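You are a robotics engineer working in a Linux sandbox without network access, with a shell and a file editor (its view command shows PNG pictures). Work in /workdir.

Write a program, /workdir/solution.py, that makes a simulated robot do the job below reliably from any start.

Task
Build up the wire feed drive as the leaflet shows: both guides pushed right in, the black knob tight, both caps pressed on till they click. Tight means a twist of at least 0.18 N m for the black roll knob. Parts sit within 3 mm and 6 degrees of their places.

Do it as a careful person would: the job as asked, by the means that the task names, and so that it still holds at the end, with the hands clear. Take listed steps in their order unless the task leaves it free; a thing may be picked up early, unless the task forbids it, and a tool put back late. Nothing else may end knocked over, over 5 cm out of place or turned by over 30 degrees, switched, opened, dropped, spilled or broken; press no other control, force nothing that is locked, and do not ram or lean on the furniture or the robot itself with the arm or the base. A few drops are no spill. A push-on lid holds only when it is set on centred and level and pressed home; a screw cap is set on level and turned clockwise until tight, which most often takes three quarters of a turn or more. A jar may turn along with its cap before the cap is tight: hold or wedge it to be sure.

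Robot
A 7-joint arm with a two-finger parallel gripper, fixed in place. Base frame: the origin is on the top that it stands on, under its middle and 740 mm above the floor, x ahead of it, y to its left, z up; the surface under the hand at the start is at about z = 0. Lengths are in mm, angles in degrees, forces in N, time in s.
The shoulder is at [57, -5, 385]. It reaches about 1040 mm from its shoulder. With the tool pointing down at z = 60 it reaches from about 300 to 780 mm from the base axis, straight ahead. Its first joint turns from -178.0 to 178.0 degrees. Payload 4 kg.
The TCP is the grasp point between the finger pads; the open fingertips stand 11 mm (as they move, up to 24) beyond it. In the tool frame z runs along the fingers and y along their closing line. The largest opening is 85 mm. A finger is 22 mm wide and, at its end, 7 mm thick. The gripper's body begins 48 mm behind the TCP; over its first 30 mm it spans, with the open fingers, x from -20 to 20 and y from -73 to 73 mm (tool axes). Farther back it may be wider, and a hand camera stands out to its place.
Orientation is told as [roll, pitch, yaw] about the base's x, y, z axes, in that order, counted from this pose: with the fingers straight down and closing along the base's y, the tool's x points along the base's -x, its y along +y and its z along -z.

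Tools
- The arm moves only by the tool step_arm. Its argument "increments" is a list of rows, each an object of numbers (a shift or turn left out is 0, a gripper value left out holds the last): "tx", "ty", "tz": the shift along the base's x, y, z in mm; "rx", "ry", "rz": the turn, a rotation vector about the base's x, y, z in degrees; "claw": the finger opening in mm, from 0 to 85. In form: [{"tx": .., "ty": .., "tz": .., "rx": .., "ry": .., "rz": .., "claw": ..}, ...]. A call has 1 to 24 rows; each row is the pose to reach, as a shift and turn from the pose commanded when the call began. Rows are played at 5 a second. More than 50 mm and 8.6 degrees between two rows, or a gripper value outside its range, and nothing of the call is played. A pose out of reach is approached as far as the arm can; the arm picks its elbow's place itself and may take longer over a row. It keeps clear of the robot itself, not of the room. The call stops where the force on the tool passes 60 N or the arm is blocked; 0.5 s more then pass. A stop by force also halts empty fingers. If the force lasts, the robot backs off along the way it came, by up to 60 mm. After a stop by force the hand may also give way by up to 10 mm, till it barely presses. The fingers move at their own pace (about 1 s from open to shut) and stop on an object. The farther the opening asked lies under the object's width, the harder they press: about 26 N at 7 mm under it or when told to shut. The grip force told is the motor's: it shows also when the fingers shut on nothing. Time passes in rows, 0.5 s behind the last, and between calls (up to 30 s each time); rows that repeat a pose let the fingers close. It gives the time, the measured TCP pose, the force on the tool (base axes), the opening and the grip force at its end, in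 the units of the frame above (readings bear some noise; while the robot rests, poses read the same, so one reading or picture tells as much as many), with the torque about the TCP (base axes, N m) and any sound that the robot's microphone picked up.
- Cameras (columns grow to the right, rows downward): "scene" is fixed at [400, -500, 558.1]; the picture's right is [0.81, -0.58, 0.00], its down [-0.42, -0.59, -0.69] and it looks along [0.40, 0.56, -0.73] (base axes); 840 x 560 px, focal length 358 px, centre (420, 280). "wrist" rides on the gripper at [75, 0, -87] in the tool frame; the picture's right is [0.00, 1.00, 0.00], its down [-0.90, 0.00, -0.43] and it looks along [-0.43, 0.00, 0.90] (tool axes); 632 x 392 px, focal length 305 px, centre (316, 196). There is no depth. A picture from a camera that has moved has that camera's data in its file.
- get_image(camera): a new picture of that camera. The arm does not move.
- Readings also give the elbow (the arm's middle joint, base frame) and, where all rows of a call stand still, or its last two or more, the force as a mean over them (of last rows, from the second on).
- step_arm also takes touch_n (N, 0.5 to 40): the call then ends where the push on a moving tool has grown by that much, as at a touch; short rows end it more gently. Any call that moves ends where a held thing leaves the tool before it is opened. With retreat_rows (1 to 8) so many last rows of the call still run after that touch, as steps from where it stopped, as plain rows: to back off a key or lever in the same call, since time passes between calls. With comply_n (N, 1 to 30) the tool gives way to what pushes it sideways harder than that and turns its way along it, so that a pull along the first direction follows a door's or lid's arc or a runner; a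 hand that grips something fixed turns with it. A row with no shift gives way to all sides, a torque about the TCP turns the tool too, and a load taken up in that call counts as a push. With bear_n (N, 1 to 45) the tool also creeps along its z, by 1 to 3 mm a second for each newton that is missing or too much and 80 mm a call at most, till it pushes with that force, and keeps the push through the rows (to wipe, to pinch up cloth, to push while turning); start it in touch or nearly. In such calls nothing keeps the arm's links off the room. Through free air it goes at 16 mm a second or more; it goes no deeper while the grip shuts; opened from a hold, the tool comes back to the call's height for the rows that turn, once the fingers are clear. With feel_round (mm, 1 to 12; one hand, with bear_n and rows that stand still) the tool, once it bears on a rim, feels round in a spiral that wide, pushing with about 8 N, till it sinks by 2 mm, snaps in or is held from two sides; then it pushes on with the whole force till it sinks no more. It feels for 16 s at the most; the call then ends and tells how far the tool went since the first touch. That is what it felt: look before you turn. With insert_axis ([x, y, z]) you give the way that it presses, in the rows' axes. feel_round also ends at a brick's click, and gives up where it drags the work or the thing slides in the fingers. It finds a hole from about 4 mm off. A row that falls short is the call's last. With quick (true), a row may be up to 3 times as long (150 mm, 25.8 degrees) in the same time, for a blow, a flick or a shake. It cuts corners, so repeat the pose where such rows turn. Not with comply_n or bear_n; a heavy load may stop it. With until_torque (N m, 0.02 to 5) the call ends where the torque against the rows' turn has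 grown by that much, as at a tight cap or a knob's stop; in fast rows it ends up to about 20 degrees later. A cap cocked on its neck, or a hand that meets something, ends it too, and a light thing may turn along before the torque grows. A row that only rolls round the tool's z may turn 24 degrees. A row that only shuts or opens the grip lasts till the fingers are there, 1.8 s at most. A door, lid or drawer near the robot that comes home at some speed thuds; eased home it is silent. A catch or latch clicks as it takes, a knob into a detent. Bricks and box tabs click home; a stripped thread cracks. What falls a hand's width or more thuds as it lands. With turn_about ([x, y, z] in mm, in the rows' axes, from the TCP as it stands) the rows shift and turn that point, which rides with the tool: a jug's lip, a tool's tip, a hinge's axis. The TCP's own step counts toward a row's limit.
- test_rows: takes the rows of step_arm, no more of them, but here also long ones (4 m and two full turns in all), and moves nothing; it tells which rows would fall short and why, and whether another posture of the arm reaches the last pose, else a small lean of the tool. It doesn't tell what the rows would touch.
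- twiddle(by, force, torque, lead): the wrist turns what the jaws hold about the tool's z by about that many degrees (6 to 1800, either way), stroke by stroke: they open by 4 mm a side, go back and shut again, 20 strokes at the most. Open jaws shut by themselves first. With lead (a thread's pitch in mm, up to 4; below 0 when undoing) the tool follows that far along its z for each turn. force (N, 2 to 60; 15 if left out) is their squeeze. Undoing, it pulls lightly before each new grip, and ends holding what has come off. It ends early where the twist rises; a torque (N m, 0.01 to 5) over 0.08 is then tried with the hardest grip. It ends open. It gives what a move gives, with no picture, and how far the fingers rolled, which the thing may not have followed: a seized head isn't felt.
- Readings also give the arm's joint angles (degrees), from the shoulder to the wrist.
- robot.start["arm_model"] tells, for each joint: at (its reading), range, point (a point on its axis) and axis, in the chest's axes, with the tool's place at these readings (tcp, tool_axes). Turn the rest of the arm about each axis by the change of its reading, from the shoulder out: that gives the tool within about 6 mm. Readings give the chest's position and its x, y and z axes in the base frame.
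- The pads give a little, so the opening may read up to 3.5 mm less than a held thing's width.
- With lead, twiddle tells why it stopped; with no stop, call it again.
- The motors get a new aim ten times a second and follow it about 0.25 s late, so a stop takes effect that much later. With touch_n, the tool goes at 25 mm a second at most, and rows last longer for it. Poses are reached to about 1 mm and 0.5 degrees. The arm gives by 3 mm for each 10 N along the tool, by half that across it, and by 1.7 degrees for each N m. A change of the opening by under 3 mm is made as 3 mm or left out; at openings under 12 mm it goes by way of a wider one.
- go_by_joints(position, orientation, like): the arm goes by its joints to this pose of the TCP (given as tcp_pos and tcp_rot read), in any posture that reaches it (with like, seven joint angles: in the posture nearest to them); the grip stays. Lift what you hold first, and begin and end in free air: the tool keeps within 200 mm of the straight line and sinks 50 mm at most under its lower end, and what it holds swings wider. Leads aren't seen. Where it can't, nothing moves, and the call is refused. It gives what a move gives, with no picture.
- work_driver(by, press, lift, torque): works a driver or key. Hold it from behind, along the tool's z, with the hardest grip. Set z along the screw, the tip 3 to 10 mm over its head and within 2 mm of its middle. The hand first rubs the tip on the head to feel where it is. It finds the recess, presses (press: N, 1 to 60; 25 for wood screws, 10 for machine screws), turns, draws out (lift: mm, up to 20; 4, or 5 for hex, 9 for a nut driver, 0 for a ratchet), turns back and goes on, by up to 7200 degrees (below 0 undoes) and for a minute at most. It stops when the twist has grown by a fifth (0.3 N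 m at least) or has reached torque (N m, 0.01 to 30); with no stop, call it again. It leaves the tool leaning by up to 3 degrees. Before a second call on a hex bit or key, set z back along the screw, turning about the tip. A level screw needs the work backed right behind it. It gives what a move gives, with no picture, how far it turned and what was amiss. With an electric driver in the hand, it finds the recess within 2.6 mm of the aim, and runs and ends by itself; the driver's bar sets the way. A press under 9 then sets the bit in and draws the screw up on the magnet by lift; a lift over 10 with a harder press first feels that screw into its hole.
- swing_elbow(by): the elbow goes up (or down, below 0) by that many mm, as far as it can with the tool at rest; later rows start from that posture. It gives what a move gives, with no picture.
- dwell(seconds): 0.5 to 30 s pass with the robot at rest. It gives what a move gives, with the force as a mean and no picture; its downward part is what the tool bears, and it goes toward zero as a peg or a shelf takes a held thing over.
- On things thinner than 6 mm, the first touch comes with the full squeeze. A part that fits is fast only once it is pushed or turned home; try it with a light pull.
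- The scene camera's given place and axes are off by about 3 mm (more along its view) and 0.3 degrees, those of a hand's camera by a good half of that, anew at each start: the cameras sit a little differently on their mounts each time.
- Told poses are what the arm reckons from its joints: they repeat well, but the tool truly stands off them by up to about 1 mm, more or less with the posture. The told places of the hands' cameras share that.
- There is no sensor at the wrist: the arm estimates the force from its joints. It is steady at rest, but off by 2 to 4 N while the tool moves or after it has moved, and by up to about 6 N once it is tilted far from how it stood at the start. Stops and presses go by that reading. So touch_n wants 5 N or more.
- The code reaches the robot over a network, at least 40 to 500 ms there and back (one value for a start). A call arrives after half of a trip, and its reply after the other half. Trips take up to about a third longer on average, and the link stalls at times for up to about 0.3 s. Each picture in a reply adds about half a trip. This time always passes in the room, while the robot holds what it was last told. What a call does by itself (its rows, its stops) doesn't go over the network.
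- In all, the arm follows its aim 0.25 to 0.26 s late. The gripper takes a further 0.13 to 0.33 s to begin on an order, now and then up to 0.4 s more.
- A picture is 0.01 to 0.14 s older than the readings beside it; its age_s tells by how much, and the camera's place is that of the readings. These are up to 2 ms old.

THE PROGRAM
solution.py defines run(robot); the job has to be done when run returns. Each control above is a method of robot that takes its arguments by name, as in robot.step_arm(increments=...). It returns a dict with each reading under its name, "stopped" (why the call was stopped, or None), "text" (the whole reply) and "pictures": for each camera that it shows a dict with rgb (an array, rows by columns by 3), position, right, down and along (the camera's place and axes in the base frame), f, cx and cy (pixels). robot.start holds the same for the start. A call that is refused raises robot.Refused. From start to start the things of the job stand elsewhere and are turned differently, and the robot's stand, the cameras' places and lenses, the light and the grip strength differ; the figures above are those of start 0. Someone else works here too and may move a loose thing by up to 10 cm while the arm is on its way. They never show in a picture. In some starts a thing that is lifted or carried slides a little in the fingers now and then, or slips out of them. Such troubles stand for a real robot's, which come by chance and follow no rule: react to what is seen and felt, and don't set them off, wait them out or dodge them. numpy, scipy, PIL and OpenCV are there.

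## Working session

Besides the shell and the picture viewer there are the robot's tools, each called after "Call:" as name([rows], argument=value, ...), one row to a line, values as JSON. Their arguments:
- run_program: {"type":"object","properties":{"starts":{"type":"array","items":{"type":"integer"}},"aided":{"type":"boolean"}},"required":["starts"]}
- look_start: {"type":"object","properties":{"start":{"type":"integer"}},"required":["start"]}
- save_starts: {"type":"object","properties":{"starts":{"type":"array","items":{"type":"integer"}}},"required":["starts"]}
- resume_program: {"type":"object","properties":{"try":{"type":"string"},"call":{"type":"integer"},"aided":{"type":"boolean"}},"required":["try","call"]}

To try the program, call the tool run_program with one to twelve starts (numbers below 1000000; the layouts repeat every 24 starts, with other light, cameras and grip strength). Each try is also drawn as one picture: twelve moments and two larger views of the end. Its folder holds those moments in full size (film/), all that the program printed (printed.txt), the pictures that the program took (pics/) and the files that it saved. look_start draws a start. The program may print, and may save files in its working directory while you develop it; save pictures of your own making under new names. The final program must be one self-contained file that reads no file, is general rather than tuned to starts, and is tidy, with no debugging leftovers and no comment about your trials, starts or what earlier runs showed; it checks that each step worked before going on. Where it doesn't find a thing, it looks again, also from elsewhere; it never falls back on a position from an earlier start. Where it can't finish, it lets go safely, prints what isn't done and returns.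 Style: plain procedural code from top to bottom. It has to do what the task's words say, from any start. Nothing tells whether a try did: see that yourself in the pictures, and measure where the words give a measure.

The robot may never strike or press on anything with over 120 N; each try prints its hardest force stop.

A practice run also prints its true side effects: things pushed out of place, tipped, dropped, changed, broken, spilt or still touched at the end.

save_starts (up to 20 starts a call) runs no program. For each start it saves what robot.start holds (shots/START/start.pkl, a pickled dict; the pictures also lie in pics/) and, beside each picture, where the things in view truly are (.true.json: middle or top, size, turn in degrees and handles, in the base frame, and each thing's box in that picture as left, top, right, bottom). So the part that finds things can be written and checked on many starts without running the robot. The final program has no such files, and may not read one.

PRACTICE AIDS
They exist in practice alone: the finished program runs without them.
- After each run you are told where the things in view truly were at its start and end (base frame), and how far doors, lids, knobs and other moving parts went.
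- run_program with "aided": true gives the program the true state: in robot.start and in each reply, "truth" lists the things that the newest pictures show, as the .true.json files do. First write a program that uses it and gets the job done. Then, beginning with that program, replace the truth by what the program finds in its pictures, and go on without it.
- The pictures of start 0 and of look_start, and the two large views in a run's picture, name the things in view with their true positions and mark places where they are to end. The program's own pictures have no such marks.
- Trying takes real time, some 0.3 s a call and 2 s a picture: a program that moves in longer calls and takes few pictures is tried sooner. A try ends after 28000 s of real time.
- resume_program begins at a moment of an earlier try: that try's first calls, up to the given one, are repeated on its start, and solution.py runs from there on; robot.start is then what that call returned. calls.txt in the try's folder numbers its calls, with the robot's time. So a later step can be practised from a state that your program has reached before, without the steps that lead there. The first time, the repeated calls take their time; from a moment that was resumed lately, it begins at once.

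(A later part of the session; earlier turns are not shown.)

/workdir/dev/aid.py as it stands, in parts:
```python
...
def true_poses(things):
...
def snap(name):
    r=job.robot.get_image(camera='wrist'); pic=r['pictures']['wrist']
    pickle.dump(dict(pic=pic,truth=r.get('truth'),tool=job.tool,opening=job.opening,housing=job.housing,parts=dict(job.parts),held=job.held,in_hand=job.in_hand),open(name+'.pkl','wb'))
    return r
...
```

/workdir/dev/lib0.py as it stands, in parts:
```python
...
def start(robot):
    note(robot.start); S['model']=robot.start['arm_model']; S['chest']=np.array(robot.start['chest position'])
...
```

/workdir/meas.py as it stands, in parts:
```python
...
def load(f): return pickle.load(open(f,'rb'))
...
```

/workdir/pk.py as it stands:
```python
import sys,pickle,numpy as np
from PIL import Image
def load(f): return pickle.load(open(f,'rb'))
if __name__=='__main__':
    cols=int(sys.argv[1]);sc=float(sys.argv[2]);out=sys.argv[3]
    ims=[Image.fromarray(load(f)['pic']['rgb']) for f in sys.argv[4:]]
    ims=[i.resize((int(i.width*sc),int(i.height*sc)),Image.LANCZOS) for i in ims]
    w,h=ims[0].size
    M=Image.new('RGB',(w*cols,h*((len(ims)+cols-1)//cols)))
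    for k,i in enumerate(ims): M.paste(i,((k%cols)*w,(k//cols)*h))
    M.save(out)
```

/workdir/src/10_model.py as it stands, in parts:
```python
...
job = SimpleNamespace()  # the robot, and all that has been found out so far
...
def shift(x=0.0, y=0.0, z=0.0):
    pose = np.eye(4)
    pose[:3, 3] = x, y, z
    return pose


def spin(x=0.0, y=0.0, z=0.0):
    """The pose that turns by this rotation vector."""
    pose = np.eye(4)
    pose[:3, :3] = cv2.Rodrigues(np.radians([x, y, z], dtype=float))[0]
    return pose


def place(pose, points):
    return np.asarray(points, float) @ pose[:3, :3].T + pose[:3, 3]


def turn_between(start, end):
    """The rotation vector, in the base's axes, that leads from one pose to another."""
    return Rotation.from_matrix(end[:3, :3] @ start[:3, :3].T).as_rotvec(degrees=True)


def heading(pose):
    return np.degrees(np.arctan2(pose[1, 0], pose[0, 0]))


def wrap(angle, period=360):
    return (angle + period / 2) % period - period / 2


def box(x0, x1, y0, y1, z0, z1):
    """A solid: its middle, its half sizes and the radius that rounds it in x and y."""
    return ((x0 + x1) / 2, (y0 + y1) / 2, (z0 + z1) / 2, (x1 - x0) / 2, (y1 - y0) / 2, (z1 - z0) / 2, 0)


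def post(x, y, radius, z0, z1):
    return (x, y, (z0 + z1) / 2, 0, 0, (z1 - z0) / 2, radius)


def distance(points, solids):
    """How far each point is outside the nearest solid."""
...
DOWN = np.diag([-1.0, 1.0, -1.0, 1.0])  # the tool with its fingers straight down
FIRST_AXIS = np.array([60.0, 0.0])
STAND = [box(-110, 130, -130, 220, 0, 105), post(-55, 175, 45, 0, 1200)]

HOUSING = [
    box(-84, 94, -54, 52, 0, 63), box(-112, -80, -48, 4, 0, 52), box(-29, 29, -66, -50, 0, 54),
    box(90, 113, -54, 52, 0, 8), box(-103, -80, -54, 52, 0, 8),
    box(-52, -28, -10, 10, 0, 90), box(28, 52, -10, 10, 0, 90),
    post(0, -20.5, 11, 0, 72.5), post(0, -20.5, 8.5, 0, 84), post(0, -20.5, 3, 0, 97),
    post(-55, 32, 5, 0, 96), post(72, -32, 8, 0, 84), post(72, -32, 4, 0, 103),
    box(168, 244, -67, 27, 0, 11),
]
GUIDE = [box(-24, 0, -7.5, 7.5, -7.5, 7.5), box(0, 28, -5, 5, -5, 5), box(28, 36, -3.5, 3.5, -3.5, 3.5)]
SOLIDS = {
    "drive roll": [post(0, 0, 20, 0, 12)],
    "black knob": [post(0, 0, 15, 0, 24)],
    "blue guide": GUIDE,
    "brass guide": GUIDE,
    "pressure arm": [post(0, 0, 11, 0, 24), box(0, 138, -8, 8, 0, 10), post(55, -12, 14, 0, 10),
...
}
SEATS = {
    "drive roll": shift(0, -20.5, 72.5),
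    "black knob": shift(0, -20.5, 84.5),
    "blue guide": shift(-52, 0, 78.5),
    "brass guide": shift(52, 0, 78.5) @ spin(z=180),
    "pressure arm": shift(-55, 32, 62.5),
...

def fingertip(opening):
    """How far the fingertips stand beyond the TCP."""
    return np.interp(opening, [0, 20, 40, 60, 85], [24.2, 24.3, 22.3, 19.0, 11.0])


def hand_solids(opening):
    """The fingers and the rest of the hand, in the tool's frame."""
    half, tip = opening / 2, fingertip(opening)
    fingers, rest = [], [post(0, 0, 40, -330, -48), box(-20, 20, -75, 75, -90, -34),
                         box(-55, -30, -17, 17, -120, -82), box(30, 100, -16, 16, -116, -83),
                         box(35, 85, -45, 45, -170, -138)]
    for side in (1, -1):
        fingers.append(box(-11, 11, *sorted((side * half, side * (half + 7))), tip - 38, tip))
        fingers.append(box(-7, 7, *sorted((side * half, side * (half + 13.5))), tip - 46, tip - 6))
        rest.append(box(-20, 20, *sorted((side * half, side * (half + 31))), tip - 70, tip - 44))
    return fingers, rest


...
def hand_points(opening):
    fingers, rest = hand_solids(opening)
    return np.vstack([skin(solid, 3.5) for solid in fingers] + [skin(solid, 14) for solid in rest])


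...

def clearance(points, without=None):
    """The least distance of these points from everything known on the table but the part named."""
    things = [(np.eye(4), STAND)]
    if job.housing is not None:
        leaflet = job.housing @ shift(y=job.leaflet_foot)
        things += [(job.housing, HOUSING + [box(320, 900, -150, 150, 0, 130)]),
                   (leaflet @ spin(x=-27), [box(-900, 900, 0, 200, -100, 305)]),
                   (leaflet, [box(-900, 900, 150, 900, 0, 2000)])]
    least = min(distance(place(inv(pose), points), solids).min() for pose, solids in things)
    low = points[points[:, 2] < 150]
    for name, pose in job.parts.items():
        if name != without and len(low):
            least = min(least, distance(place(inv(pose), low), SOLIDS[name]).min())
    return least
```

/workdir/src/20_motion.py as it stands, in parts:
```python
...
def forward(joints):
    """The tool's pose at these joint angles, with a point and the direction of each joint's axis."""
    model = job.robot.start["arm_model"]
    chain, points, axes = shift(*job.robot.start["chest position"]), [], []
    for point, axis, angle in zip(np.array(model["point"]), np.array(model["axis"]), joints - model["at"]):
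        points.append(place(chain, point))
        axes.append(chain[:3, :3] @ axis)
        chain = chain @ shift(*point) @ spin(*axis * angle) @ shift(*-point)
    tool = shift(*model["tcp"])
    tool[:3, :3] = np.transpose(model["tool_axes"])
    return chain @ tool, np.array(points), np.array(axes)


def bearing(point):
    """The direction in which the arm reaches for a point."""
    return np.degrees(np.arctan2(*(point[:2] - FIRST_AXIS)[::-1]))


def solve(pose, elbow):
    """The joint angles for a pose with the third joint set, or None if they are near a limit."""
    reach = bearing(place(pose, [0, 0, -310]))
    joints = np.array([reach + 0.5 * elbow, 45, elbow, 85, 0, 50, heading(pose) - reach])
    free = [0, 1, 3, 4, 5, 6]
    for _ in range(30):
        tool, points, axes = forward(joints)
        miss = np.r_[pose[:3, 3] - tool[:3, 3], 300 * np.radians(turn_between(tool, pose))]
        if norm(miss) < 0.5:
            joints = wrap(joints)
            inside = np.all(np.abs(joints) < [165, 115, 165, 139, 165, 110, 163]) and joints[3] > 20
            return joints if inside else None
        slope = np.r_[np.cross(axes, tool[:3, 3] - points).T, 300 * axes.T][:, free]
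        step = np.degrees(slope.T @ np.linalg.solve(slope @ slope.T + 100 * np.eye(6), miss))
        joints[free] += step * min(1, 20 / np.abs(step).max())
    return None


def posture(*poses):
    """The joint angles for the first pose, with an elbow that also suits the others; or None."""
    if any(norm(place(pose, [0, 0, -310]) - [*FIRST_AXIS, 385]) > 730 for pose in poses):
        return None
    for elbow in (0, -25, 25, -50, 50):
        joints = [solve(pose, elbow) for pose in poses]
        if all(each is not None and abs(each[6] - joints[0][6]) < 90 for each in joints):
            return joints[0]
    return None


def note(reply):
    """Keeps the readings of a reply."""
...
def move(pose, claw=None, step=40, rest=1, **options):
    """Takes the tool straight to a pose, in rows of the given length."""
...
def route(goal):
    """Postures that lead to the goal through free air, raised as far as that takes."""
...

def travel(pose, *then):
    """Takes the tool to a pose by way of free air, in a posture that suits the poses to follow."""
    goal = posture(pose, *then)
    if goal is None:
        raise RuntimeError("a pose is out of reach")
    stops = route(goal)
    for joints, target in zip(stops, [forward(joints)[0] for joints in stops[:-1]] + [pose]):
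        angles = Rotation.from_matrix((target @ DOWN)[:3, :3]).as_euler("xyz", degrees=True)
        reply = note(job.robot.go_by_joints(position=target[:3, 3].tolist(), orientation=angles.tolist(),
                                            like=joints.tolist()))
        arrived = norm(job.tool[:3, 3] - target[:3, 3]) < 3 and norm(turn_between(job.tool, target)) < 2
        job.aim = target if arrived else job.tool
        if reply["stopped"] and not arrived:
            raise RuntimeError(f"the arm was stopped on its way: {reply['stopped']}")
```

```bash
cd /workdir && python - <<'E'
import re
s=open('src/10_model.py').read()
a=s.index('HOUSING = ['); b=s.index('GUIDE = ')
s=s[:a]+'''HOUSING = [
    box(-84, 94, -54, 52, 0, 62), box(-116, -80, -48, 6, 0, 52), box(-29, 29, -66, -50, 0, 54),
    box(90, 113, -54, 52, 0, 8), box(-103, -80, -54, 52, 0, 8),
    box(-52, -28, -10, 10, 0, 89), box(28, 52, -10, 10, 0, 89),
    post(0, -20.5, 11, 0, 72), post(0, -20.5, 8.5, 0, 84), post(0, -20.5, 3, 0, 96),
    post(-55, 32, 5, 0, 95), post(72, -32, 8, 0, 84), post(72, -32, 4, 0, 103),
]
SURROUNDINGS = [  # the guides' rack, the other job's things and the wall, in the housing's frame
    box(168, 244, -67, 27, 0, 11), box(325, 450, -150, 150, 0, 50), box(450, 900, -150, 150, 0, 170),
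    box(-900, 900, 270, 900, 0, 2000),
]
LEAFLET = [box(-215, 215, 0, 150, -80, 300)]  # in the frame of its face, which leans back
'''+s[b:]
a=s.index('SEATS = {'); b=s.index('def fingertip')
s=s[:a]+'''SEATS = {  # in the leaflet's order
    "drive roll": shift(0, -20.5, 72),
    "black knob": shift(0, -20.5, 84),
    "blue guide": shift(-52, 0, 78),
    "brass guide": shift(52, 0, 78) @ spin(z=180),
    "pressure arm": shift(-55, 32, 62),
    "red cap": shift(-55, 32, 86.5),
    "pressure roller": shift(0, 15.5, 72),
    "yellow cap": shift(0, 15.5, 84.5),
    "tensioner": shift(72, -32, 84) @ spin(z=90),
}


'''+s[b:]
a=s.index('def clearance')
s=s[:a]+'''def clearance(points, without=None):
    """The least distance of these points from everything known on the table but the part named."""
    things = [(np.eye(4), STAND)] + [(pose, LEAFLET) for pose in job.leaflets]
    if job.housing is not None:
        things.append((job.housing, SURROUNDINGS))
    least = min(distance(place(inv(pose), points), solids).min() for pose, solids in things)
    low = points[points[:, 2] < 145]
    if len(low) and job.housing is not None:
        things = [(job.housing, HOUSING)]
        things += [(pose, SOLIDS[name]) for name, pose in job.parts.items() if name != without]
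        least = min(least, *(distance(place(inv(pose), low), solids).min() for pose, solids in things))
    return least


'''
open('src/10_model.py','w').write(s)
s=open('src/20_motion.py').read()
s=s.replace('job.robot.start["arm_model"]','job.arm_model').replace('*job.robot.start["chest position"]','*job.chest')
s=s.replace('[165, 115, 165, 139, 165, 110, 163]','[165, 115, 165, 141, 165, 110, 166]').replace('(0, -25, 25, -50, 50)','(0, -25, 25, -50, 50, -70, 70)')
open('src/20_motion.py','w').write(s)
E
cat > src/40_plan.py <<'E'
# ---------------------------------------------------------------- choosing views and grips

ANY_TURN = range(0, 360, 15)
HOVER = 55  # how far back from a grip the hand waits and looks
# Where a part can be taken: x, y, the height of the fingertips, the width there, and the hand's turns.
# The first is the one it is fitted by; the others only serve to bring it to a better place.
HANDLES = {
    "drive roll": [(0, 0, 1.5, 40, ANY_TURN)],
    "black knob": [(0, 0, 10, 30, ANY_TURN)],
    "blue guide": [(-14, 0, -5, 15, (180, 0))],
    "brass guide": [(-14, 0, -5, 15, (180, 0))],
    "pressure arm": [(0, 0, 12, 22, ANY_TURN), (94, 0, 1.5, 16, (0, 180))],
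    "red cap": [(0, 0, 2, 22, ANY_TURN)],
    "pressure roller": [(0, 0, 3, 30, ANY_TURN)],
    "yellow cap": [(0, 0, 2, 18, ANY_TURN)],
    "tensioner": [(30, 0, 5, 6, (0, 180)), (0, 0, 3, 18, ANY_TURN), (0, 0, 14.5, 18, ANY_TURN),
                  (103, 0, 4, 20, (0, 180))],
}
# The hand's turns at which there is room for it at each seat, and the turn after which a part looks the same.
SEAT_TURNS = {
    "drive roll": ((0, 180, 15, 165, 345, 195, 30, 150, 330, 210), 90),
    "black knob": ((90, 0, 180), 15),
    "blue guide": ((180, 0), 360),
    "brass guide": ((180, 0), 360),
    "pressure arm": ((90, 75, 105), 360),
    "red cap": ((90, 75, 105), 15),
    "pressure roller": ((90,), 15),
    "yellow cap": ((90, 75, 105), 15),
    "tensioner": ((0,), 360),
}


def hand_clearance(pose, opening, without=None):
    """How free the hand is in this pose; all but the fingers has to keep 8 mm farther off."""
    points = place(pose, hand_points(opening))
    fingers = hand_points(opening)[:, 2] > fingertip(opening) - 40
    return min(clearance(points[fingers], without), clearance(points[~fingers], without) - 8,
               points[~fingers, 2].min() - 12)


def view_pose(target, reach, turns=(180, 0, 90, 270, 135, 225, 45, 315)):
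    """A tool pose from which the camera sees a point, from as straight above as can be; or None."""
    across = spin(z=bearing(target))[:3, 1]
    for lean, turn in product((0, 12, -15, 25, -30, 38, 50), turns):
        camera = shift(*target) @ spin(*-lean * across) @ spin(z=heading(job.housing) + turn) @ DOWN
        pose = camera @ shift(z=-reach) @ inv(job.camera)
        points = place(pose, hand_points(round(job.opening))[::3])
        if min(clearance(points, job.held), points[:, 2].min()) > 30 and posture(pose) is not None:
            return pose
    return None


def grips(name):
    """All the ways to take a part, the handiest first."""
    turns, symmetry = SEAT_TURNS[name]
    found = []
    for index, (x, y, tip, width, choices) in enumerate(HANDLES[name]):
        for turn, tilt in product(choices, (0, 15, -15, 27, -27, 38, -38, 47, -47)):
            fits = index == 0 and tilt == 0 and any(wrap(turn - each, symmetry) == 0 for each in turns)
            # A leaning hand has its lowest corner at the handle.  The roller's pads stay clear of the guides.
            aside = np.sign(tilt) * 8 if tilt else 3.5 * (name == "pressure roller")
            pose = (shift(x, y, tip + 3 * np.sin(np.radians(abs(tilt)))) @ spin(z=turn) @ spin(y=-tilt)
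                    @ shift(aside, 0, fingertip(width)) @ DOWN)
            cost = (0 if fits else 3.5) + abs(tilt) / 30 + index / 2
            if name.endswith("guide") and turn == 0:
                cost += 1.5
            found.append(SimpleNamespace(pose=pose, width=width, fits=fits, cost=cost))
    return sorted(found, key=lambda grip: grip.cost)


def choose_grip(name):
    """The best way to take a part where it lies, or None."""
    part, best, enough = job.parts[name], None, 6.0
    wrist = job.reply["joint angles"][6]
    for grip in grips(name):
        if best and best.worth > enough - grip.cost:
            break
        pose = part @ grip.pose
        if distance(place(grip.pose, hand_points(grip.width)), SOLIDS[name]).min() < -0.3:
            continue
        joints = posture(pose @ shift(z=-HOVER), pose)
        if joints is None:
            continue
        strain = (abs(joints[6] - wrist) + 3 * abs(joints[2]) + 5 * max(0, 12 - abs(joints[5]))) / 600
        for gap in (7, 3.5):
            opening = round(grip.width + 2 * gap)
            room = min(hand_clearance(pose @ shift(z=-back), opening, name) for back in (0, 25, HOVER))
            worth = min(room, gap, enough) - grip.cost - strain
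            if best is None or worth > best.worth:
                best = SimpleNamespace(**vars(grip), opening=opening, room=room, worth=worth)
            if room > 3.5:
                break
    return best


E
cat >> dev/aid.py <<'E'
def begin(robot):
    job.robot=robot; job.housing=None; job.parts={}; job.held=None; job.in_hand=None; job.leaflets=[]
    job.arm_model=robot.start['arm_model']; job.chest=robot.start['chest position']
    note(robot.start); job.aim=job.tool
    p=robot.start['pictures']['wrist']; C=shift(*p['position']); C[:3,:3]=Rotation.from_matrix(np.array([p['right'],p['down'],p['along']]).T).as_matrix()
    job.camera=inv(job.tool)@C
def true_leaflets(things):
    out=[]
    for t in things or []:
        if 'leaflet' in t['name']:
            out.append(shift(t['centre'][0],t['centre'][1],0)@spin(z=t['yaw'])@shift(y=-t['size'][1]/2)@spin(x=-27))
    return out
def true_housing(parts):
    b,c=parts['blue guide'],parts['brass guide']
    H=spin(z=heading(b)); H[:3,3]=(b[:3,3]+c[:3,3])/2; H=H@shift(-206,20,0); H[2,3]=0; return H
E
cat > dev/plan_test.py <<'E'
import pickle,json,time,types
for i in range(24):
    st=pickle.load(open(f'shots/{i}/start.pkl','rb')); begin(types.SimpleNamespace(start=st))
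    th=sum((json.load(open(f'shots/{i}/pics/000_{f}.true.json'))['things'] for f in ('scene','wrist')),[])
    job.parts=true_poses(th); job.housing=H=true_housing(job.parts); job.leaflets=true_leaflets({t['name']:t for t in th}.values())
    out=[]; t0=time.time()
    for n in SEATS:
        g=choose_grip(n)
        if g is None: out.append(n+' NONE')
        elif not g.fits or g.room<4:
            tilt=np.degrees(np.arccos(-g.pose[2,2]))
            out.append(f"{n} fits={g.fits} w{g.width} tilt{tilt:.0f} room{g.room:.1f} gap{(g.opening-g.width)/2}")
        job.parts[n]=H@SEATS[n]
        turns=SEAT_TURNS[n][0]
        x,y,tip,w,_=HANDLES[n][0]
        ok=[t for t in turns if posture(*[H@SEATS[n]@shift(x,y,tip+24+z)@spin(z=t)@DOWN for z in (60,0)]) is not None]
        if turns[0] not in ok: out.append(f'SEAT {n} {ok}')
    print(i,'%.1fs'%(time.time()-t0),[ (inv(H)@l)[:2,3].round().tolist()+[round(heading(inv(H)@l))] for l in job.leaflets],out)
E
cat src/10_model.py src/20_motion.py src/40_plan.py dev/aid.py dev/plan_test.py > t.py; python t.py; grep -h -A12 'leaflet' shots/1/pics/000_scene.true.json | tr -d '\n ' | cut -c1-700
```

```text
0 3.5s [] ['blue guide fits=True w15 tilt0 room2.9 gap7.0', 'brass guide fits=True w15 tilt0 room2.9 gap7.0', 'pressure arm fits=False w22 tilt27 room36.9 gap7.0']
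1 2.7s [[-91.0, 98.0, -1]] ['drive roll fits=False w40 tilt15 room31.9 gap7.0', 'blue guide fits=True w15 tilt0 room2.9 gap7.0', 'brass guide fits=True w15 tilt0 room2.9 gap7.0', 'tensioner fits=False w6 tilt15 room33.1 gap7.0']
2 10.5s [[-44.0, 86.0, -3]] ['blue guide fits=True w15 tilt0 room2.9 gap7.0', 'brass guide fits=True w15 tilt0 room2.9 gap7.0', 'yellow cap fits=False w18 tilt27 room5.4 gap7.0', 'tensioner fits=False w6 tilt15 room33.1 gap7.0']
3 3.4s [[34.0, 129.0, 0]] ['drive roll fits=False w40 tilt15 room31.9 gap7.0', 'blue guide fits=True w15 tilt0 room2.9 gap7.0', 'brass guide fits=True w15 tilt0 room2.9 gap7.0', 'pressure arm fits=False w22 tilt15 room34.0 gap7.0']
4 5.3s [] ['blue guide fits=True w15 tilt0 room2.9 gap7.0', 'brass guide fits=True w15 tilt0 room2.9 gap7.0', 'pressure roller fits=True w30 tilt0 room3.0 gap3.5', 'yellow cap fits=False w18 tilt15 room8.4 gap7.0', 'tensioner fits=False w6 tilt15 room33.1 gap7.0']
5 8.5s [[-76.0, 127.0, -1]] ['drive roll fits=True w40 tilt0 room1.8 gap7.0', 'blue guide fits=True w15 tilt0 room2.9 gap7.0', 'brass guide fits=True w15 tilt0 room2.9 gap7.0', 'red cap fits=False w22 tilt15 room31.5 gap7.0']
6 3.6s [[541.0, 102.0, 0], [-68.0, 95.0, -3]] ['blue guide fits=True w15 tilt0 room2.9 gap7.0', 'brass guide fits=True w15 tilt0 room2.9 gap7.0', 'pressure arm fits=False w22 tilt27 room36.9 gap7.0']
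7 9.5s [] ['drive roll fits=False w40 tilt15 room31.9 gap7.0', 'black knob fits=False w30 tilt47 room-1.5 gap7.0', 'blue guide fits=True w15 tilt0 room2.9 gap7.0', 'brass guide fits=True w15 tilt0 room2.9 gap7.0', 'pressure arm fits=False w22 tilt27 room36.9 gap7.0']
8 11.9s [] ['blue guide fits=True w15 tilt0 room2.9 gap7.0', 'brass guide fits=True w15 tilt0 room2.9 gap7.0', 'red cap fits=False w22 tilt15 room-10.3 gap7.0', 'pressure roller fits=True w30 tilt0 room3.3 gap7.0', 'tensioner fits=False w18 tilt0 room6.5 gap7.0']
9 8.4s [] ['blue guide fits=True w15 tilt0 room2.9 gap7.0', 'brass guide fits=True w15 tilt0 room2.9 gap7.0', 'red cap fits=False w22 tilt27 room8.0 gap7.0', 'yellow cap fits=False w18 tilt15 room14.8 gap7.0', 'tensioner fits=False w6 tilt27 room28.1 gap7.0']
10 3.6s [[1.0, 132.0, 0]] ['drive roll fits=False w40 tilt15 room6.0 gap7.0', 'blue guide fits=True w15 tilt0 room2.9 gap7.0', 'brass guide fits=True w15 tilt0 room2.9 gap7.0', 'tensioner fits=False w18 tilt38 room32.3 gap7.0']
11 5.3s [] ['blue guide fits=True w15 tilt0 room2.9 gap7.0', 'brass guide fits=True w15 tilt0 room2.9 gap7.0', 'pressure arm fits=False w16 tilt0 room33.6 gap7.0']
12 5.4s [[541.0, 102.0, 0], [-34.0, 115.0, -2]] ['blue guide fits=True w15 tilt0 room2.9 gap7.0', 'brass guide fits=True w15 tilt0 room2.9 gap7.0', 'yellow cap fits=False w18 tilt15 room8.0 gap7.0']
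13 13.5s [[-124.0, 96.0, -1]] ['drive roll fits=False w40 tilt15 room6.0 gap7.0', 'blue guide fits=True w15 tilt0 room2.9 gap7.0', 'brass guide fits=True w15 tilt0 room2.9 gap7.0', 'red cap fits=False w22 tilt27 room-8.0 gap3.5']
14 15.6s [[1.0, 133.0, 0]] ['drive roll fits=False w40 tilt15 room-3.2 gap3.5', 'black knob fits=True w30 tilt0 room3.6 gap3.5', 'blue guide fits=True w15 tilt0 room2.9 gap7.0', 'brass guide fits=True w15 tilt0 room2.9 gap7.0', 'red cap fits=False w22 tilt15 room28.4 gap7.0', 'pressure roller fits=False w30 tilt15 room7.7 gap7.0']
15 8.7s [[1.0, 132.0, 0]] ['drive roll fits=False w40 tilt15 room10.2 gap7.0', 'blue guide fits=True w15 tilt0 room2.9 gap7.0', 'brass guide fits=True w15 tilt0 room2.9 gap7.0', 'pressure roller fits=False w30 tilt15 room8.0 gap7.0']
16 13.0s [] ['drive roll fits=False w40 tilt15 room14.6 gap7.0', 'black knob fits=False w30 tilt47 room-2.2 gap7.0', 'blue guide fits=True w15 tilt0 room2.9 gap7.0', 'brass guide fits=True w15 tilt0 room2.9 gap7.0', 'tensioner fits=False w18 tilt0 room34.9 gap7.0']
17 8.2s [] ['blue guide fits=True w15 tilt0 room2.9 gap7.0', 'brass guide fits=True w15 tilt0 room2.9 gap7.0', 'pressure arm fits=False w22 tilt15 room42.0 gap7.0', 'red cap fits=False w22 tilt27 room9.4 gap7.0']
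18 3.7s [[-62.0, 71.0, 8]] ['blue guide fits=True w15 tilt0 room2.9 gap7.0', 'brass guide fits=True w15 tilt0 room2.9 gap7.0', 'yellow cap fits=True w18 tilt0 room2.9 gap7.0']
19 3.1s [] ['blue guide fits=True w15 tilt0 room2.9 gap7.0', 'brass guide fits=True w15 tilt0 room2.9 gap7.0']
20 15.0s [[34.0, 122.0, 0]] ['drive roll fits=False w40 tilt27 room6.1 gap7.0', 'blue guide fits=True w15 tilt0 room2.9 gap7.0', 'brass guide fits=False w15 tilt15 room2.8 gap7.0', 'pressure roller fits=False w30 tilt15 room-0.4 gap3.5']
21 2.5s [[541.0, 102.0, 0], [40.0, 73.0, 4]] ['drive roll fits=False w40 tilt15 room15.6 gap7.0', 'blue guide fits=True w15 tilt0 room2.9 gap7.0', 'brass guide fits=True w15 tilt0 room2.9 gap7.0', 'tensioner fits=False w6 tilt27 room28.1 gap7.0']
22 16.2s [[1.0, 132.0, 0]] ['black knob fits=False w30 tilt47 room6.4 gap7.0', 'blue guide fits=True w15 tilt0 room2.9 gap7.0', 'brass guide fits=True w15 tilt0 room2.9 gap7.0', 'red cap fits=False w22 tilt47 room-3.5 gap7.0']
23 25.3s [[541.0, 102.0, 0], [-20.0, 106.0, -3]] ['drive roll fits=False w40 tilt47 room3.3 gap7.0', 'black knob fits=False w30 tilt47 room4.6 gap7.0', 'blue guide fits=True w15 tilt0 room2.9 gap7.0', 'brass guide fits=False w15 tilt15 room2.8 gap7.0', 'yellow cap fits=False w18 tilt38 room9.4 gap7.0']
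{"time_s":0.0,"things":[{"name":"square-boreddriveroll","centre":[817.0,-197.0,6.0],"size":[40.0,40.0,12.0],"yaw":43.0,"tilt":0,"foot_top_z":[0.0,12.0],"box":[382,237,395,247]},{"name":"pressurearm","centre":[611.0,-54.0,20.0],"size":[149.0,37.0,39.0],"yaw":-174.0,"tilt":0,"foot_top_z":[0.0,39.0],"box":[399,269,455,293]},{"name":"pressureroller","centre":[371.0,-156.0,6.0],"size":[30.0,30.0,12.0],"yaw":84.0,"tilt":0,"foot_top_z":[0.0,12.0],"box":[522,286,535,296]},{"name":"blueinletguide","centre":[313.0,-305.0,18.0],"size":[15.0,15.0,60.0],"yaw":90.0,"tilt":90,"foot_top_z":[11.0,26.0],"box":[555,260,579,270]},{"name":"brassoutletguide","centre":[317.0,-245.0,18.0],"size":[15.0,15.0,60.0],"y
```

```bash
cd /workdir && python - <<'E'
s=open('src/10_model.py').read()
a=s.index('    fingers, rest = [], [post'); b=s.index('    for side in (1, -1):')
s=s[:a]+'''    fingers, rest = [], [box(-20, 20, -75, 75, -90, -34), box(-31, 31, -38, 38, -100, -78),
                         post(0, 0, 40, -330, -98), box(-55, -30, -17, 17, -120, -82),
                         box(30, 100, -16, 16, -116, -83), box(35, 85, -45, 45, -170, -138)]
'''+s[b:]
open('src/10_model.py','w').write(s)
s=open('src/40_plan.py').read()
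s=s.replace('keep 8 mm','keep 4 mm').replace('without) - 8','without) - 4')
open('src/40_plan.py','w').write(s)
E
cat > dev/g1.py <<'E'
def run(robot):
    begin(robot); things={t['name']:t for t in robot.start['truth']}
    move(shift(z=max(0,345-job.tool[2,3]))@job.tool)
    az=bearing(job.tool[:3,3])
    move(shift(*FIRST_AXIS,345)@spin(z=az)@shift(430)@spin(z=-az)@DOWN)
    for a in sorted((-45,-10,25,60),key=lambda a:abs(a-az))[:2]:
        travel(shift(*FIRST_AXIS,345)@spin(z=a)@shift(430)@spin(z=90 if job.reply['joint angles'][6]<0 else 270)@DOWN)
        things.update({t['name']:t for t in snap('sweep%d'%a)['truth']})
    job.parts=true_poses(things.values()); job.housing=H=true_housing(job.parts)
    job.leaflets=[H@shift(-50,60,0)@spin(x=-27),H@shift(380,90,0)@spin(x=-27)]
    for k,(x,y) in enumerate(((-170,-150),(140,-150),(-130,60),(130,60))):
        T=view_pose(place(H,[x,y,0]),330)
        if T is None: print('no view',k); continue
        travel(T); things.update({t['name']:t for t in snap('survey%d'%k)['truth']})
    job.leaflets=true_leaflets(things.values())
    views=[H@shift(0,0,z)@spin(z=yaw)@DOWN@shift(-30,0,0) for yaw,z in ((180,190),(270,190),(0,150),(90,150))]
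    views=sorted([(posture(T)[6],k,T) for k,T in enumerate(views) if posture(T) is not None],key=lambda v:v[0],reverse=job.reply['joint angles'][6]>0)
    for _,k,T in views: travel(T); snap('cal%d'%k)
    job.parts=true_poses(things.values())
    for k,n in enumerate(SEATS):
        g=choose_grip(n); T=job.parts[n]@g.pose
        print(n,g.fits,round(g.room,1))
        try:
            move(shift(z=max(0,150-job.tool[2,3]))@job.aim,claw=g.opening); travel(T@shift(z=-HOVER),T); snap('hover%d'%k)
        except RuntimeError as e: print(e)
    move(shift(z=100)@job.aim)
E
cat src/10_model.py src/20_motion.py src/40_plan.py dev/aid.py dev/g1.py > solution.py
```

```text
(no output)
```

Call:
run_program(starts=[24,26,29,31], aided=true)

```text
start 24: the program ran to its end; ended at 140 s after 62 calls; force stops 0; side effects: none; picture: runs/014_start24/film.png
truly, at the start (base frame, mm): square-bored drive roll middle [493.0, -171.0, 6.0], turned 29.0 degrees; pressure arm middle [788.0, -243.0, 20.0], turned -138.0 degrees; pressure roller middle [669.0, -256.0, 6.0], turned -135.0 degrees; blue inlet guide middle [313.0, -305.0, 18.0], turned 90.0 degrees; brass outlet guide middle [317.0, -245.0, 18.0], turned -90.0 degrees; orange-knobbed tensioner middle [601.0, -21.0, 10.0], turned -85.0 degrees; black roll knob middle [448.0, -49.0, 12.0], turned 57.0 degrees; red pivot cap middle [293.0, -161.0, 8.0], turned 146.0 degrees; yellow axle cap middle [359.0, -177.0, 8.0], turned -61.0 degrees; light switch rocker middle [600.0, -636.0, 453.0], turned to 7.0 degrees (shut -7.0, open 7.0); feed drive leaflet middle [605.0, -514.0, 133.0], turned 179.0 degrees; torch leaflet middle [-20.0, -494.0, 133.0], turned -180.0 degrees; red tray middle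 [130.0, -250.0, 12.0], turned -180.0 degrees
truly, at the end (base frame, mm): square-bored drive roll middle [493.0, -171.0, 6.0], turned 29.0 degrees; pressure arm middle [788.0, -243.0, 20.0], turned -138.0 degrees; pressure roller middle [669.0, -256.0, 6.0], turned -135.0 degrees; blue inlet guide middle [313.0, -305.0, 18.0], turned 90.0 degrees; brass outlet guide middle [317.0, -245.0, 18.0], turned -90.0 degrees; orange-knobbed tensioner middle [601.0, -21.0, 10.0], turned -85.0 degrees; black roll knob middle [448.0, -49.0, 12.0], turned 57.0 degrees; red pivot cap middle [293.0, -161.0, 8.0], turned 146.0 degrees; yellow axle cap middle [359.0, -177.0, 8.0], turned -61.0 degrees
truly, parts that move: light switch rocker turns from -7 (shut) to 7 (open) degrees: 7 at the start, 7 to 7 on the way, 7 at the end
drive roll True 28.5
black knob True 42.3
blue guide True 2.9
brass guide True 2.9
pressure arm False 36.9
red cap True 29.2
pressure roller True 9.1
yellow cap True 21.6
tensioner True 35.6

start 26: the program crashed; ended at 19 s after 9 calls; force stops 0; side effects: none; picture: runs/014_start26/film.png
truly, at the start (base frame, mm): square-bored drive roll middle [180.0, 624.0, 6.0], turned -113.0 degrees; pressure arm middle [248.0, 456.0, 20.0], turned -82.0 degrees; pressure roller middle [208.0, 284.0, 6.0], turned 178.0 degrees; blue inlet guide middle [355.0, 213.0, 18.0], turned -180.0 degrees; brass outlet guide middle [295.0, 217.0, 18.0], turned 0.0 degrees; orange-knobbed tensioner middle [307.0, 670.0, 10.0], turned -171.0 degrees; black roll knob middle [114.0, 475.0, 12.0], turned -132.0 degrees; red pivot cap middle [177.0, 469.0, 8.0], turned -23.0 degrees; yellow axle cap middle [274.0, 305.0, 8.0], turned -47.0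 degrees; feed drive leaflet middle [527.0, 460.0, 133.0], turned -93.0 degrees
truly, at the end (base frame, mm): square-bored drive roll middle [180.0, 624.0, 6.0], turned -113.0 degrees; pressure arm middle [248.0, 456.0, 20.0], turned -82.0 degrees; pressure roller middle [208.0, 284.0, 6.0], turned 178.0 degrees; blue inlet guide middle [355.0, 213.0, 18.0], turned -180.0 degrees; brass outlet guide middle [295.0, 217.0, 18.0], turned 0.0 degrees; orange-knobbed tensioner middle [307.0, 670.0, 10.0], turned -171.0 degrees; black roll knob middle [114.0, 475.0, 12.0], turned -132.0 degrees; red pivot cap middle [177.0, 469.0, 8.0], turned -23.0 degrees; yellow axle cap middle [274.0, 305.0, 8.0], turned -47.0 degrees; feed drive leaflet middle [527.0, 460.0, 133.0], turned -93.0 degrees
truly, parts that move: light switch rocker turns from -7 (shut) to 7 (open) degrees: 7 at the start, 7 to 7 on the way, 7 at the end
Traceback (most recent call last):
  File "solution.py", line 439, in run
    travel(T); things.update({t['name']:t for t in snap('survey%d'%k)['truth']})
    ~~~~~~^^^
  File "solution.py", line 280, in travel
    reply = note(job.robot.go_by_joints(position=target[:3, 3].tolist(), orientation=angles.tolist(),
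                 ~~~~~~~~~~~~~~~~~~~~~~^^^^^^^^^^^^^^^^^^^^^^^^^^^^^^^^^^^^^^^^^^^^^^^^^^^^^^^^^^^^^^
Refused: it found no way there; nothing moved

start 29: the program ran to its end; ended at 155 s after 60 calls; force stops 0; side effects: none; picture: runs/014_start29/film.png
truly, at the start (base frame, mm): square-bored drive roll middle [638.0, 37.0, 6.0], turned 114.0 degrees; pressure arm middle [531.0, 391.0, 20.0], turned -121.0 degrees; pressure roller middle [399.0, 156.0, 6.0], turned 177.0 degrees; blue inlet guide middle [366.0, -136.0, 18.0], turned 135.0 degrees; brass outlet guide middle [327.0, -91.0, 18.0], turned -45.0 degrees; orange-knobbed tensioner middle [653.0, 228.0, 10.0], turned 173.0 degrees; black roll knob middle [538.0, 169.0, 12.0], turned -131.0 degrees; red pivot cap middle [256.0, 55.0, 8.0], turned 52.0 degrees; yellow axle cap middle [351.0, 25.0, 8.0], turned -40.0 degrees; feed drive leaflet middle [717.0, -87.0, 133.0], turned -136.0 degrees
truly, at the end (base frame, mm): square-bored drive roll middle [638.0, 37.0, 6.0], turned 114.0 degrees; pressure arm middle [531.0, 391.0, 20.0], turned -121.0 degrees; pressure roller middle [399.0, 156.0, 6.0], turned 177.0 degrees; blue inlet guide middle [366.0, -136.0, 18.0], turned 135.0 degrees; brass outlet guide middle [327.0, -91.0, 18.0], turned -45.0 degrees; orange-knobbed tensioner middle [653.0, 228.0, 10.0], turned 173.0 degrees; black roll knob middle [538.0, 169.0, 12.0], turned -131.0 degrees; red pivot cap middle [256.0, 55.0, 8.0], turned 52.0 degrees; yellow axle cap middle [351.0, 25.0, 8.0], turned -40.0 degrees; feed drive leaflet middle [717.0, -87.0, 133.0], turned -136.0 degrees
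drive roll True 7.1
black knob True 14.9
blue guide True 2.9
brass guide True 2.9
pressure arm True 44.6
red cap False 31.5
pressure roller True 35.3
yellow cap True 6.9
tensioner True 35.6

start 31: the program ran to its end; ended at 132 s after 60 calls; force stops 0; side effects: none; picture: runs/014_start31/film.png
truly, at the start (base frame, mm): square-bored drive roll middle [785.0, 280.0, 6.0], turned 7.0 degrees; pressure arm middle [684.0, 437.0, 20.0], turned -121.0 degrees; pressure roller middle [439.0, 169.0, 6.0], turned -120.0 degrees; blue inlet guide middle [437.0, 6.0, 18.0], turned 135.0 degrees; brass outlet guide middle [397.0, 51.0, 18.0], turned -45.0 degrees; orange-knobbed tensioner middle [550.0, 319.0, 10.0], turned -158.0 degrees; black roll knob middle [542.0, 228.0, 12.0], turned 81.0 degrees; red pivot cap middle [449.0, 231.0, 8.0], turned 124.0 degrees; yellow axle cap middle [349.0, 174.0, 8.0], turned 58.0 degrees; feed drive leaflet middle [653.0, -28.0, 133.0], turned -127.0 degrees; light switch rocker middle [874.0, -25.0, 453.0], turned to 7.0 degrees (shut -7.0, open 7.0); torch leaflet middle [335.0, -363.0, 133.0], turned -135.0 degrees; red tray middle [269.0, -85.0, 12.0], turned -135.0 degrees
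truly, at the end (base frame, mm): square-bored drive roll middle [785.0, 280.0, 6.0], turned 7.0 degrees; pressure arm middle [684.0, 437.0, 20.0], turned -121.0 degrees; pressure roller middle [439.0, 169.0, 6.0], turned -120.0 degrees; blue inlet guide middle [437.0, 6.0, 18.0], turned 135.0 degrees; brass outlet guide middle [397.0, 51.0, 18.0], turned -45.0 degrees; orange-knobbed tensioner middle [550.0, 319.0, 10.0], turned -158.0 degrees; black roll knob middle [542.0, 228.0, 12.0], turned 81.0 degrees; red pivot cap middle [449.0, 231.0, 8.0], turned 124.0 degrees; yellow axle cap middle [349.0, 174.0, 8.0], turned 58.0 degrees; feed drive leaflet middle [653.0, -28.0, 133.0], turned -127.0 degrees
truly, parts that move: light switch rocker turns from -7 (shut) to 7 (open) degrees: 7 at the start, 7 to 7 on the way, 7 at the end
drive roll False 27.1
black knob False -1.5
blue guide True 2.9
brass guide True 2.9
pressure arm False 36.9
red cap True 7.9
pressure roller True 6.8
yellow cap True 33.9
tensioner True 35.6
```

```bash
cd /workdir; cut -c1-330 runs/014_start26/calls.txt; python pk.py 4 0.75 v/a.png runs/014_start24/{sweep*,survey*,cal*,hover*}.pkl
```

```text
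1 1.1 s step_arm
2 2.2 s step_arm
3 4.0 s go_by_joints
4 4.3 s get_image
5 6.9 s go_by_joints
6 7.2 s get_image
7 18.2 s go_by_joints
8 18.5 s get_image
```

View /workdir/v/a.png

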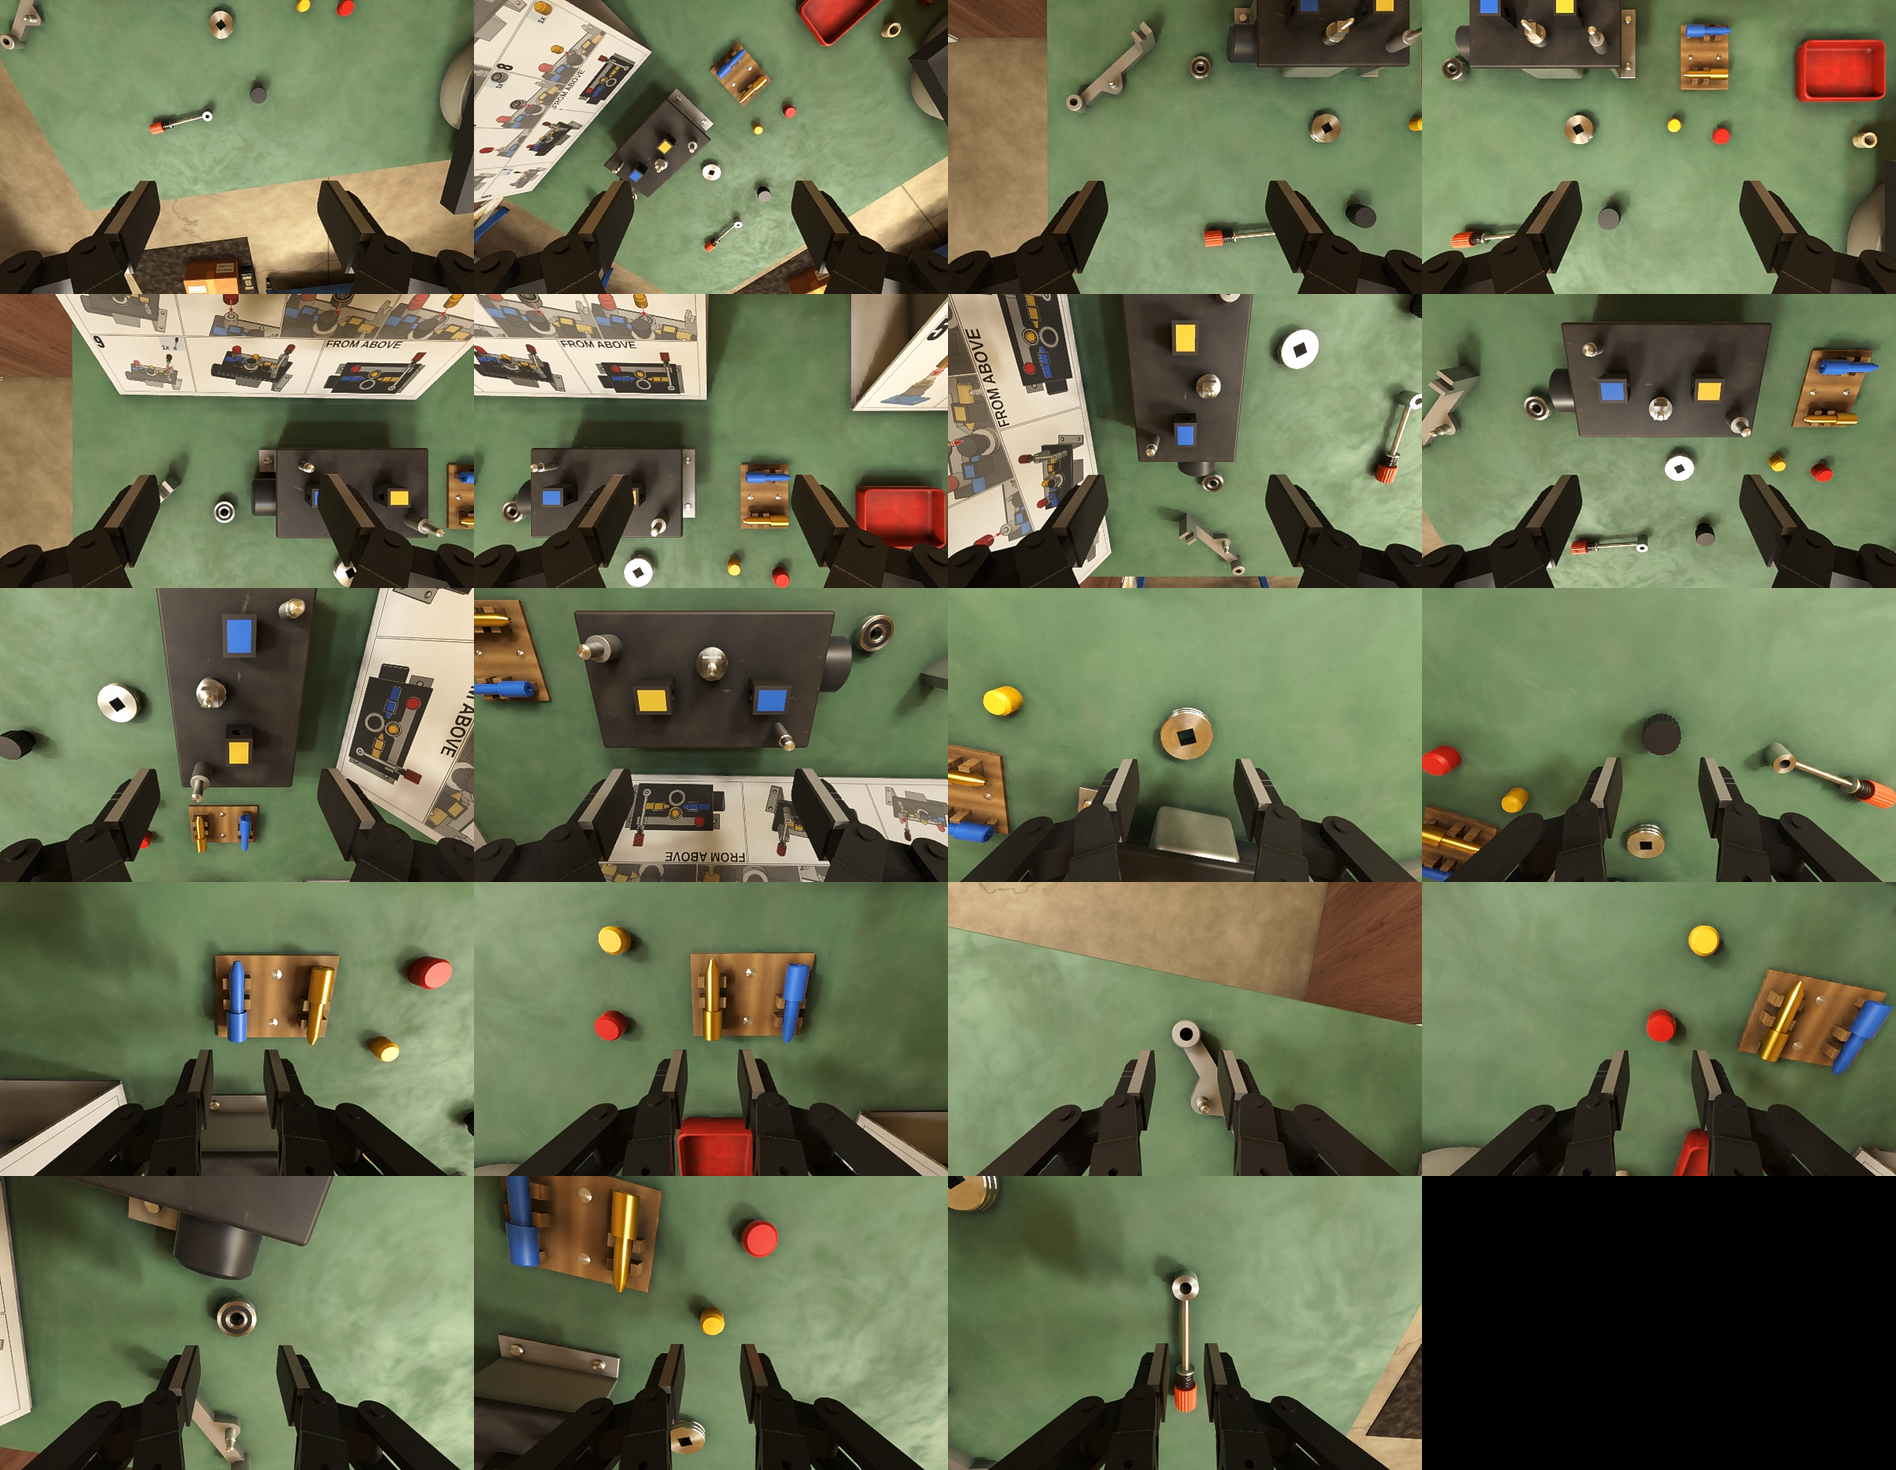

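```bash
cd /workdir && python - <<'E'
s=open('src/20_motion.py').read()
s=s.replace('''            return joints if inside else None
''','''            links = np.linspace(points[[1, 3]], points[[3, 5]], 6).reshape(-1, 3)
            return joints if inside and distance(links, STAND).min() > 75 else None
''').replace('or None if they are near a limit','or None near a limit or the stand')
a=s.index('def travel')
s=s[:a]+'''def swing(joints, pose, halvings=2):
    """One move by the joints, taken in halves if the robot sees no way for the whole."""
    angles = Rotation.from_matrix((pose @ DOWN)[:3, :3]).as_euler("xyz", degrees=True)
    try:
        reply = note(job.robot.go_by_joints(position=pose[:3, 3].tolist(), orientation=angles.tolist(),
                                            like=joints.tolist()))
    except job.robot.Refused as refusal:
        if not halvings:
            raise RuntimeError(f"the arm refused a move: {refusal}")
        halfway = (joints + job.reply["joint angles"]) / 2
        swing(halfway, forward(halfway)[0], halvings - 1)
        return swing(joints, pose, halvings - 1)
    arrived = norm(job.tool[:3, 3] - pose[:3, 3]) < 3 and norm(turn_between(job.tool, pose)) < 2
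    job.aim = pose if arrived else job.tool
    if not arrived:
        raise RuntimeError(f"the arm stopped on its way: {reply['stopped']}")


def travel(pose, *then):
    """Takes the tool to a pose by way of free air, in a posture that suits the poses to follow."""
    goal = posture(pose, *then)
    if goal is None:
        raise RuntimeError("a pose is out of reach")
    for joints in route(goal)[:-1]:
        swing(joints, forward(joints)[0])
    swing(goal, pose)


'''
open('src/20_motion.py','w').write(s)
s=open('dev/g1.py').read()
s=s.replace('''        travel(T); things.update({t['name']:t for t in snap('survey%d'%k)['truth']})''','''        try: travel(T)
        except RuntimeError as e: print('survey',k,e,posture(T).round()); continue
        things.update({t['name']:t for t in snap('survey%d'%k)['truth']})''').replace("        print(n,g.fits,round(g.room,1))\n","").replace("print(e)","print(n,e)")
open('dev/g1.py','w').write(s)
E
cat src/10_model.py src/20_motion.py src/40_plan.py dev/aid.py dev/g1.py > solution.py
```

```text
(no output)
```

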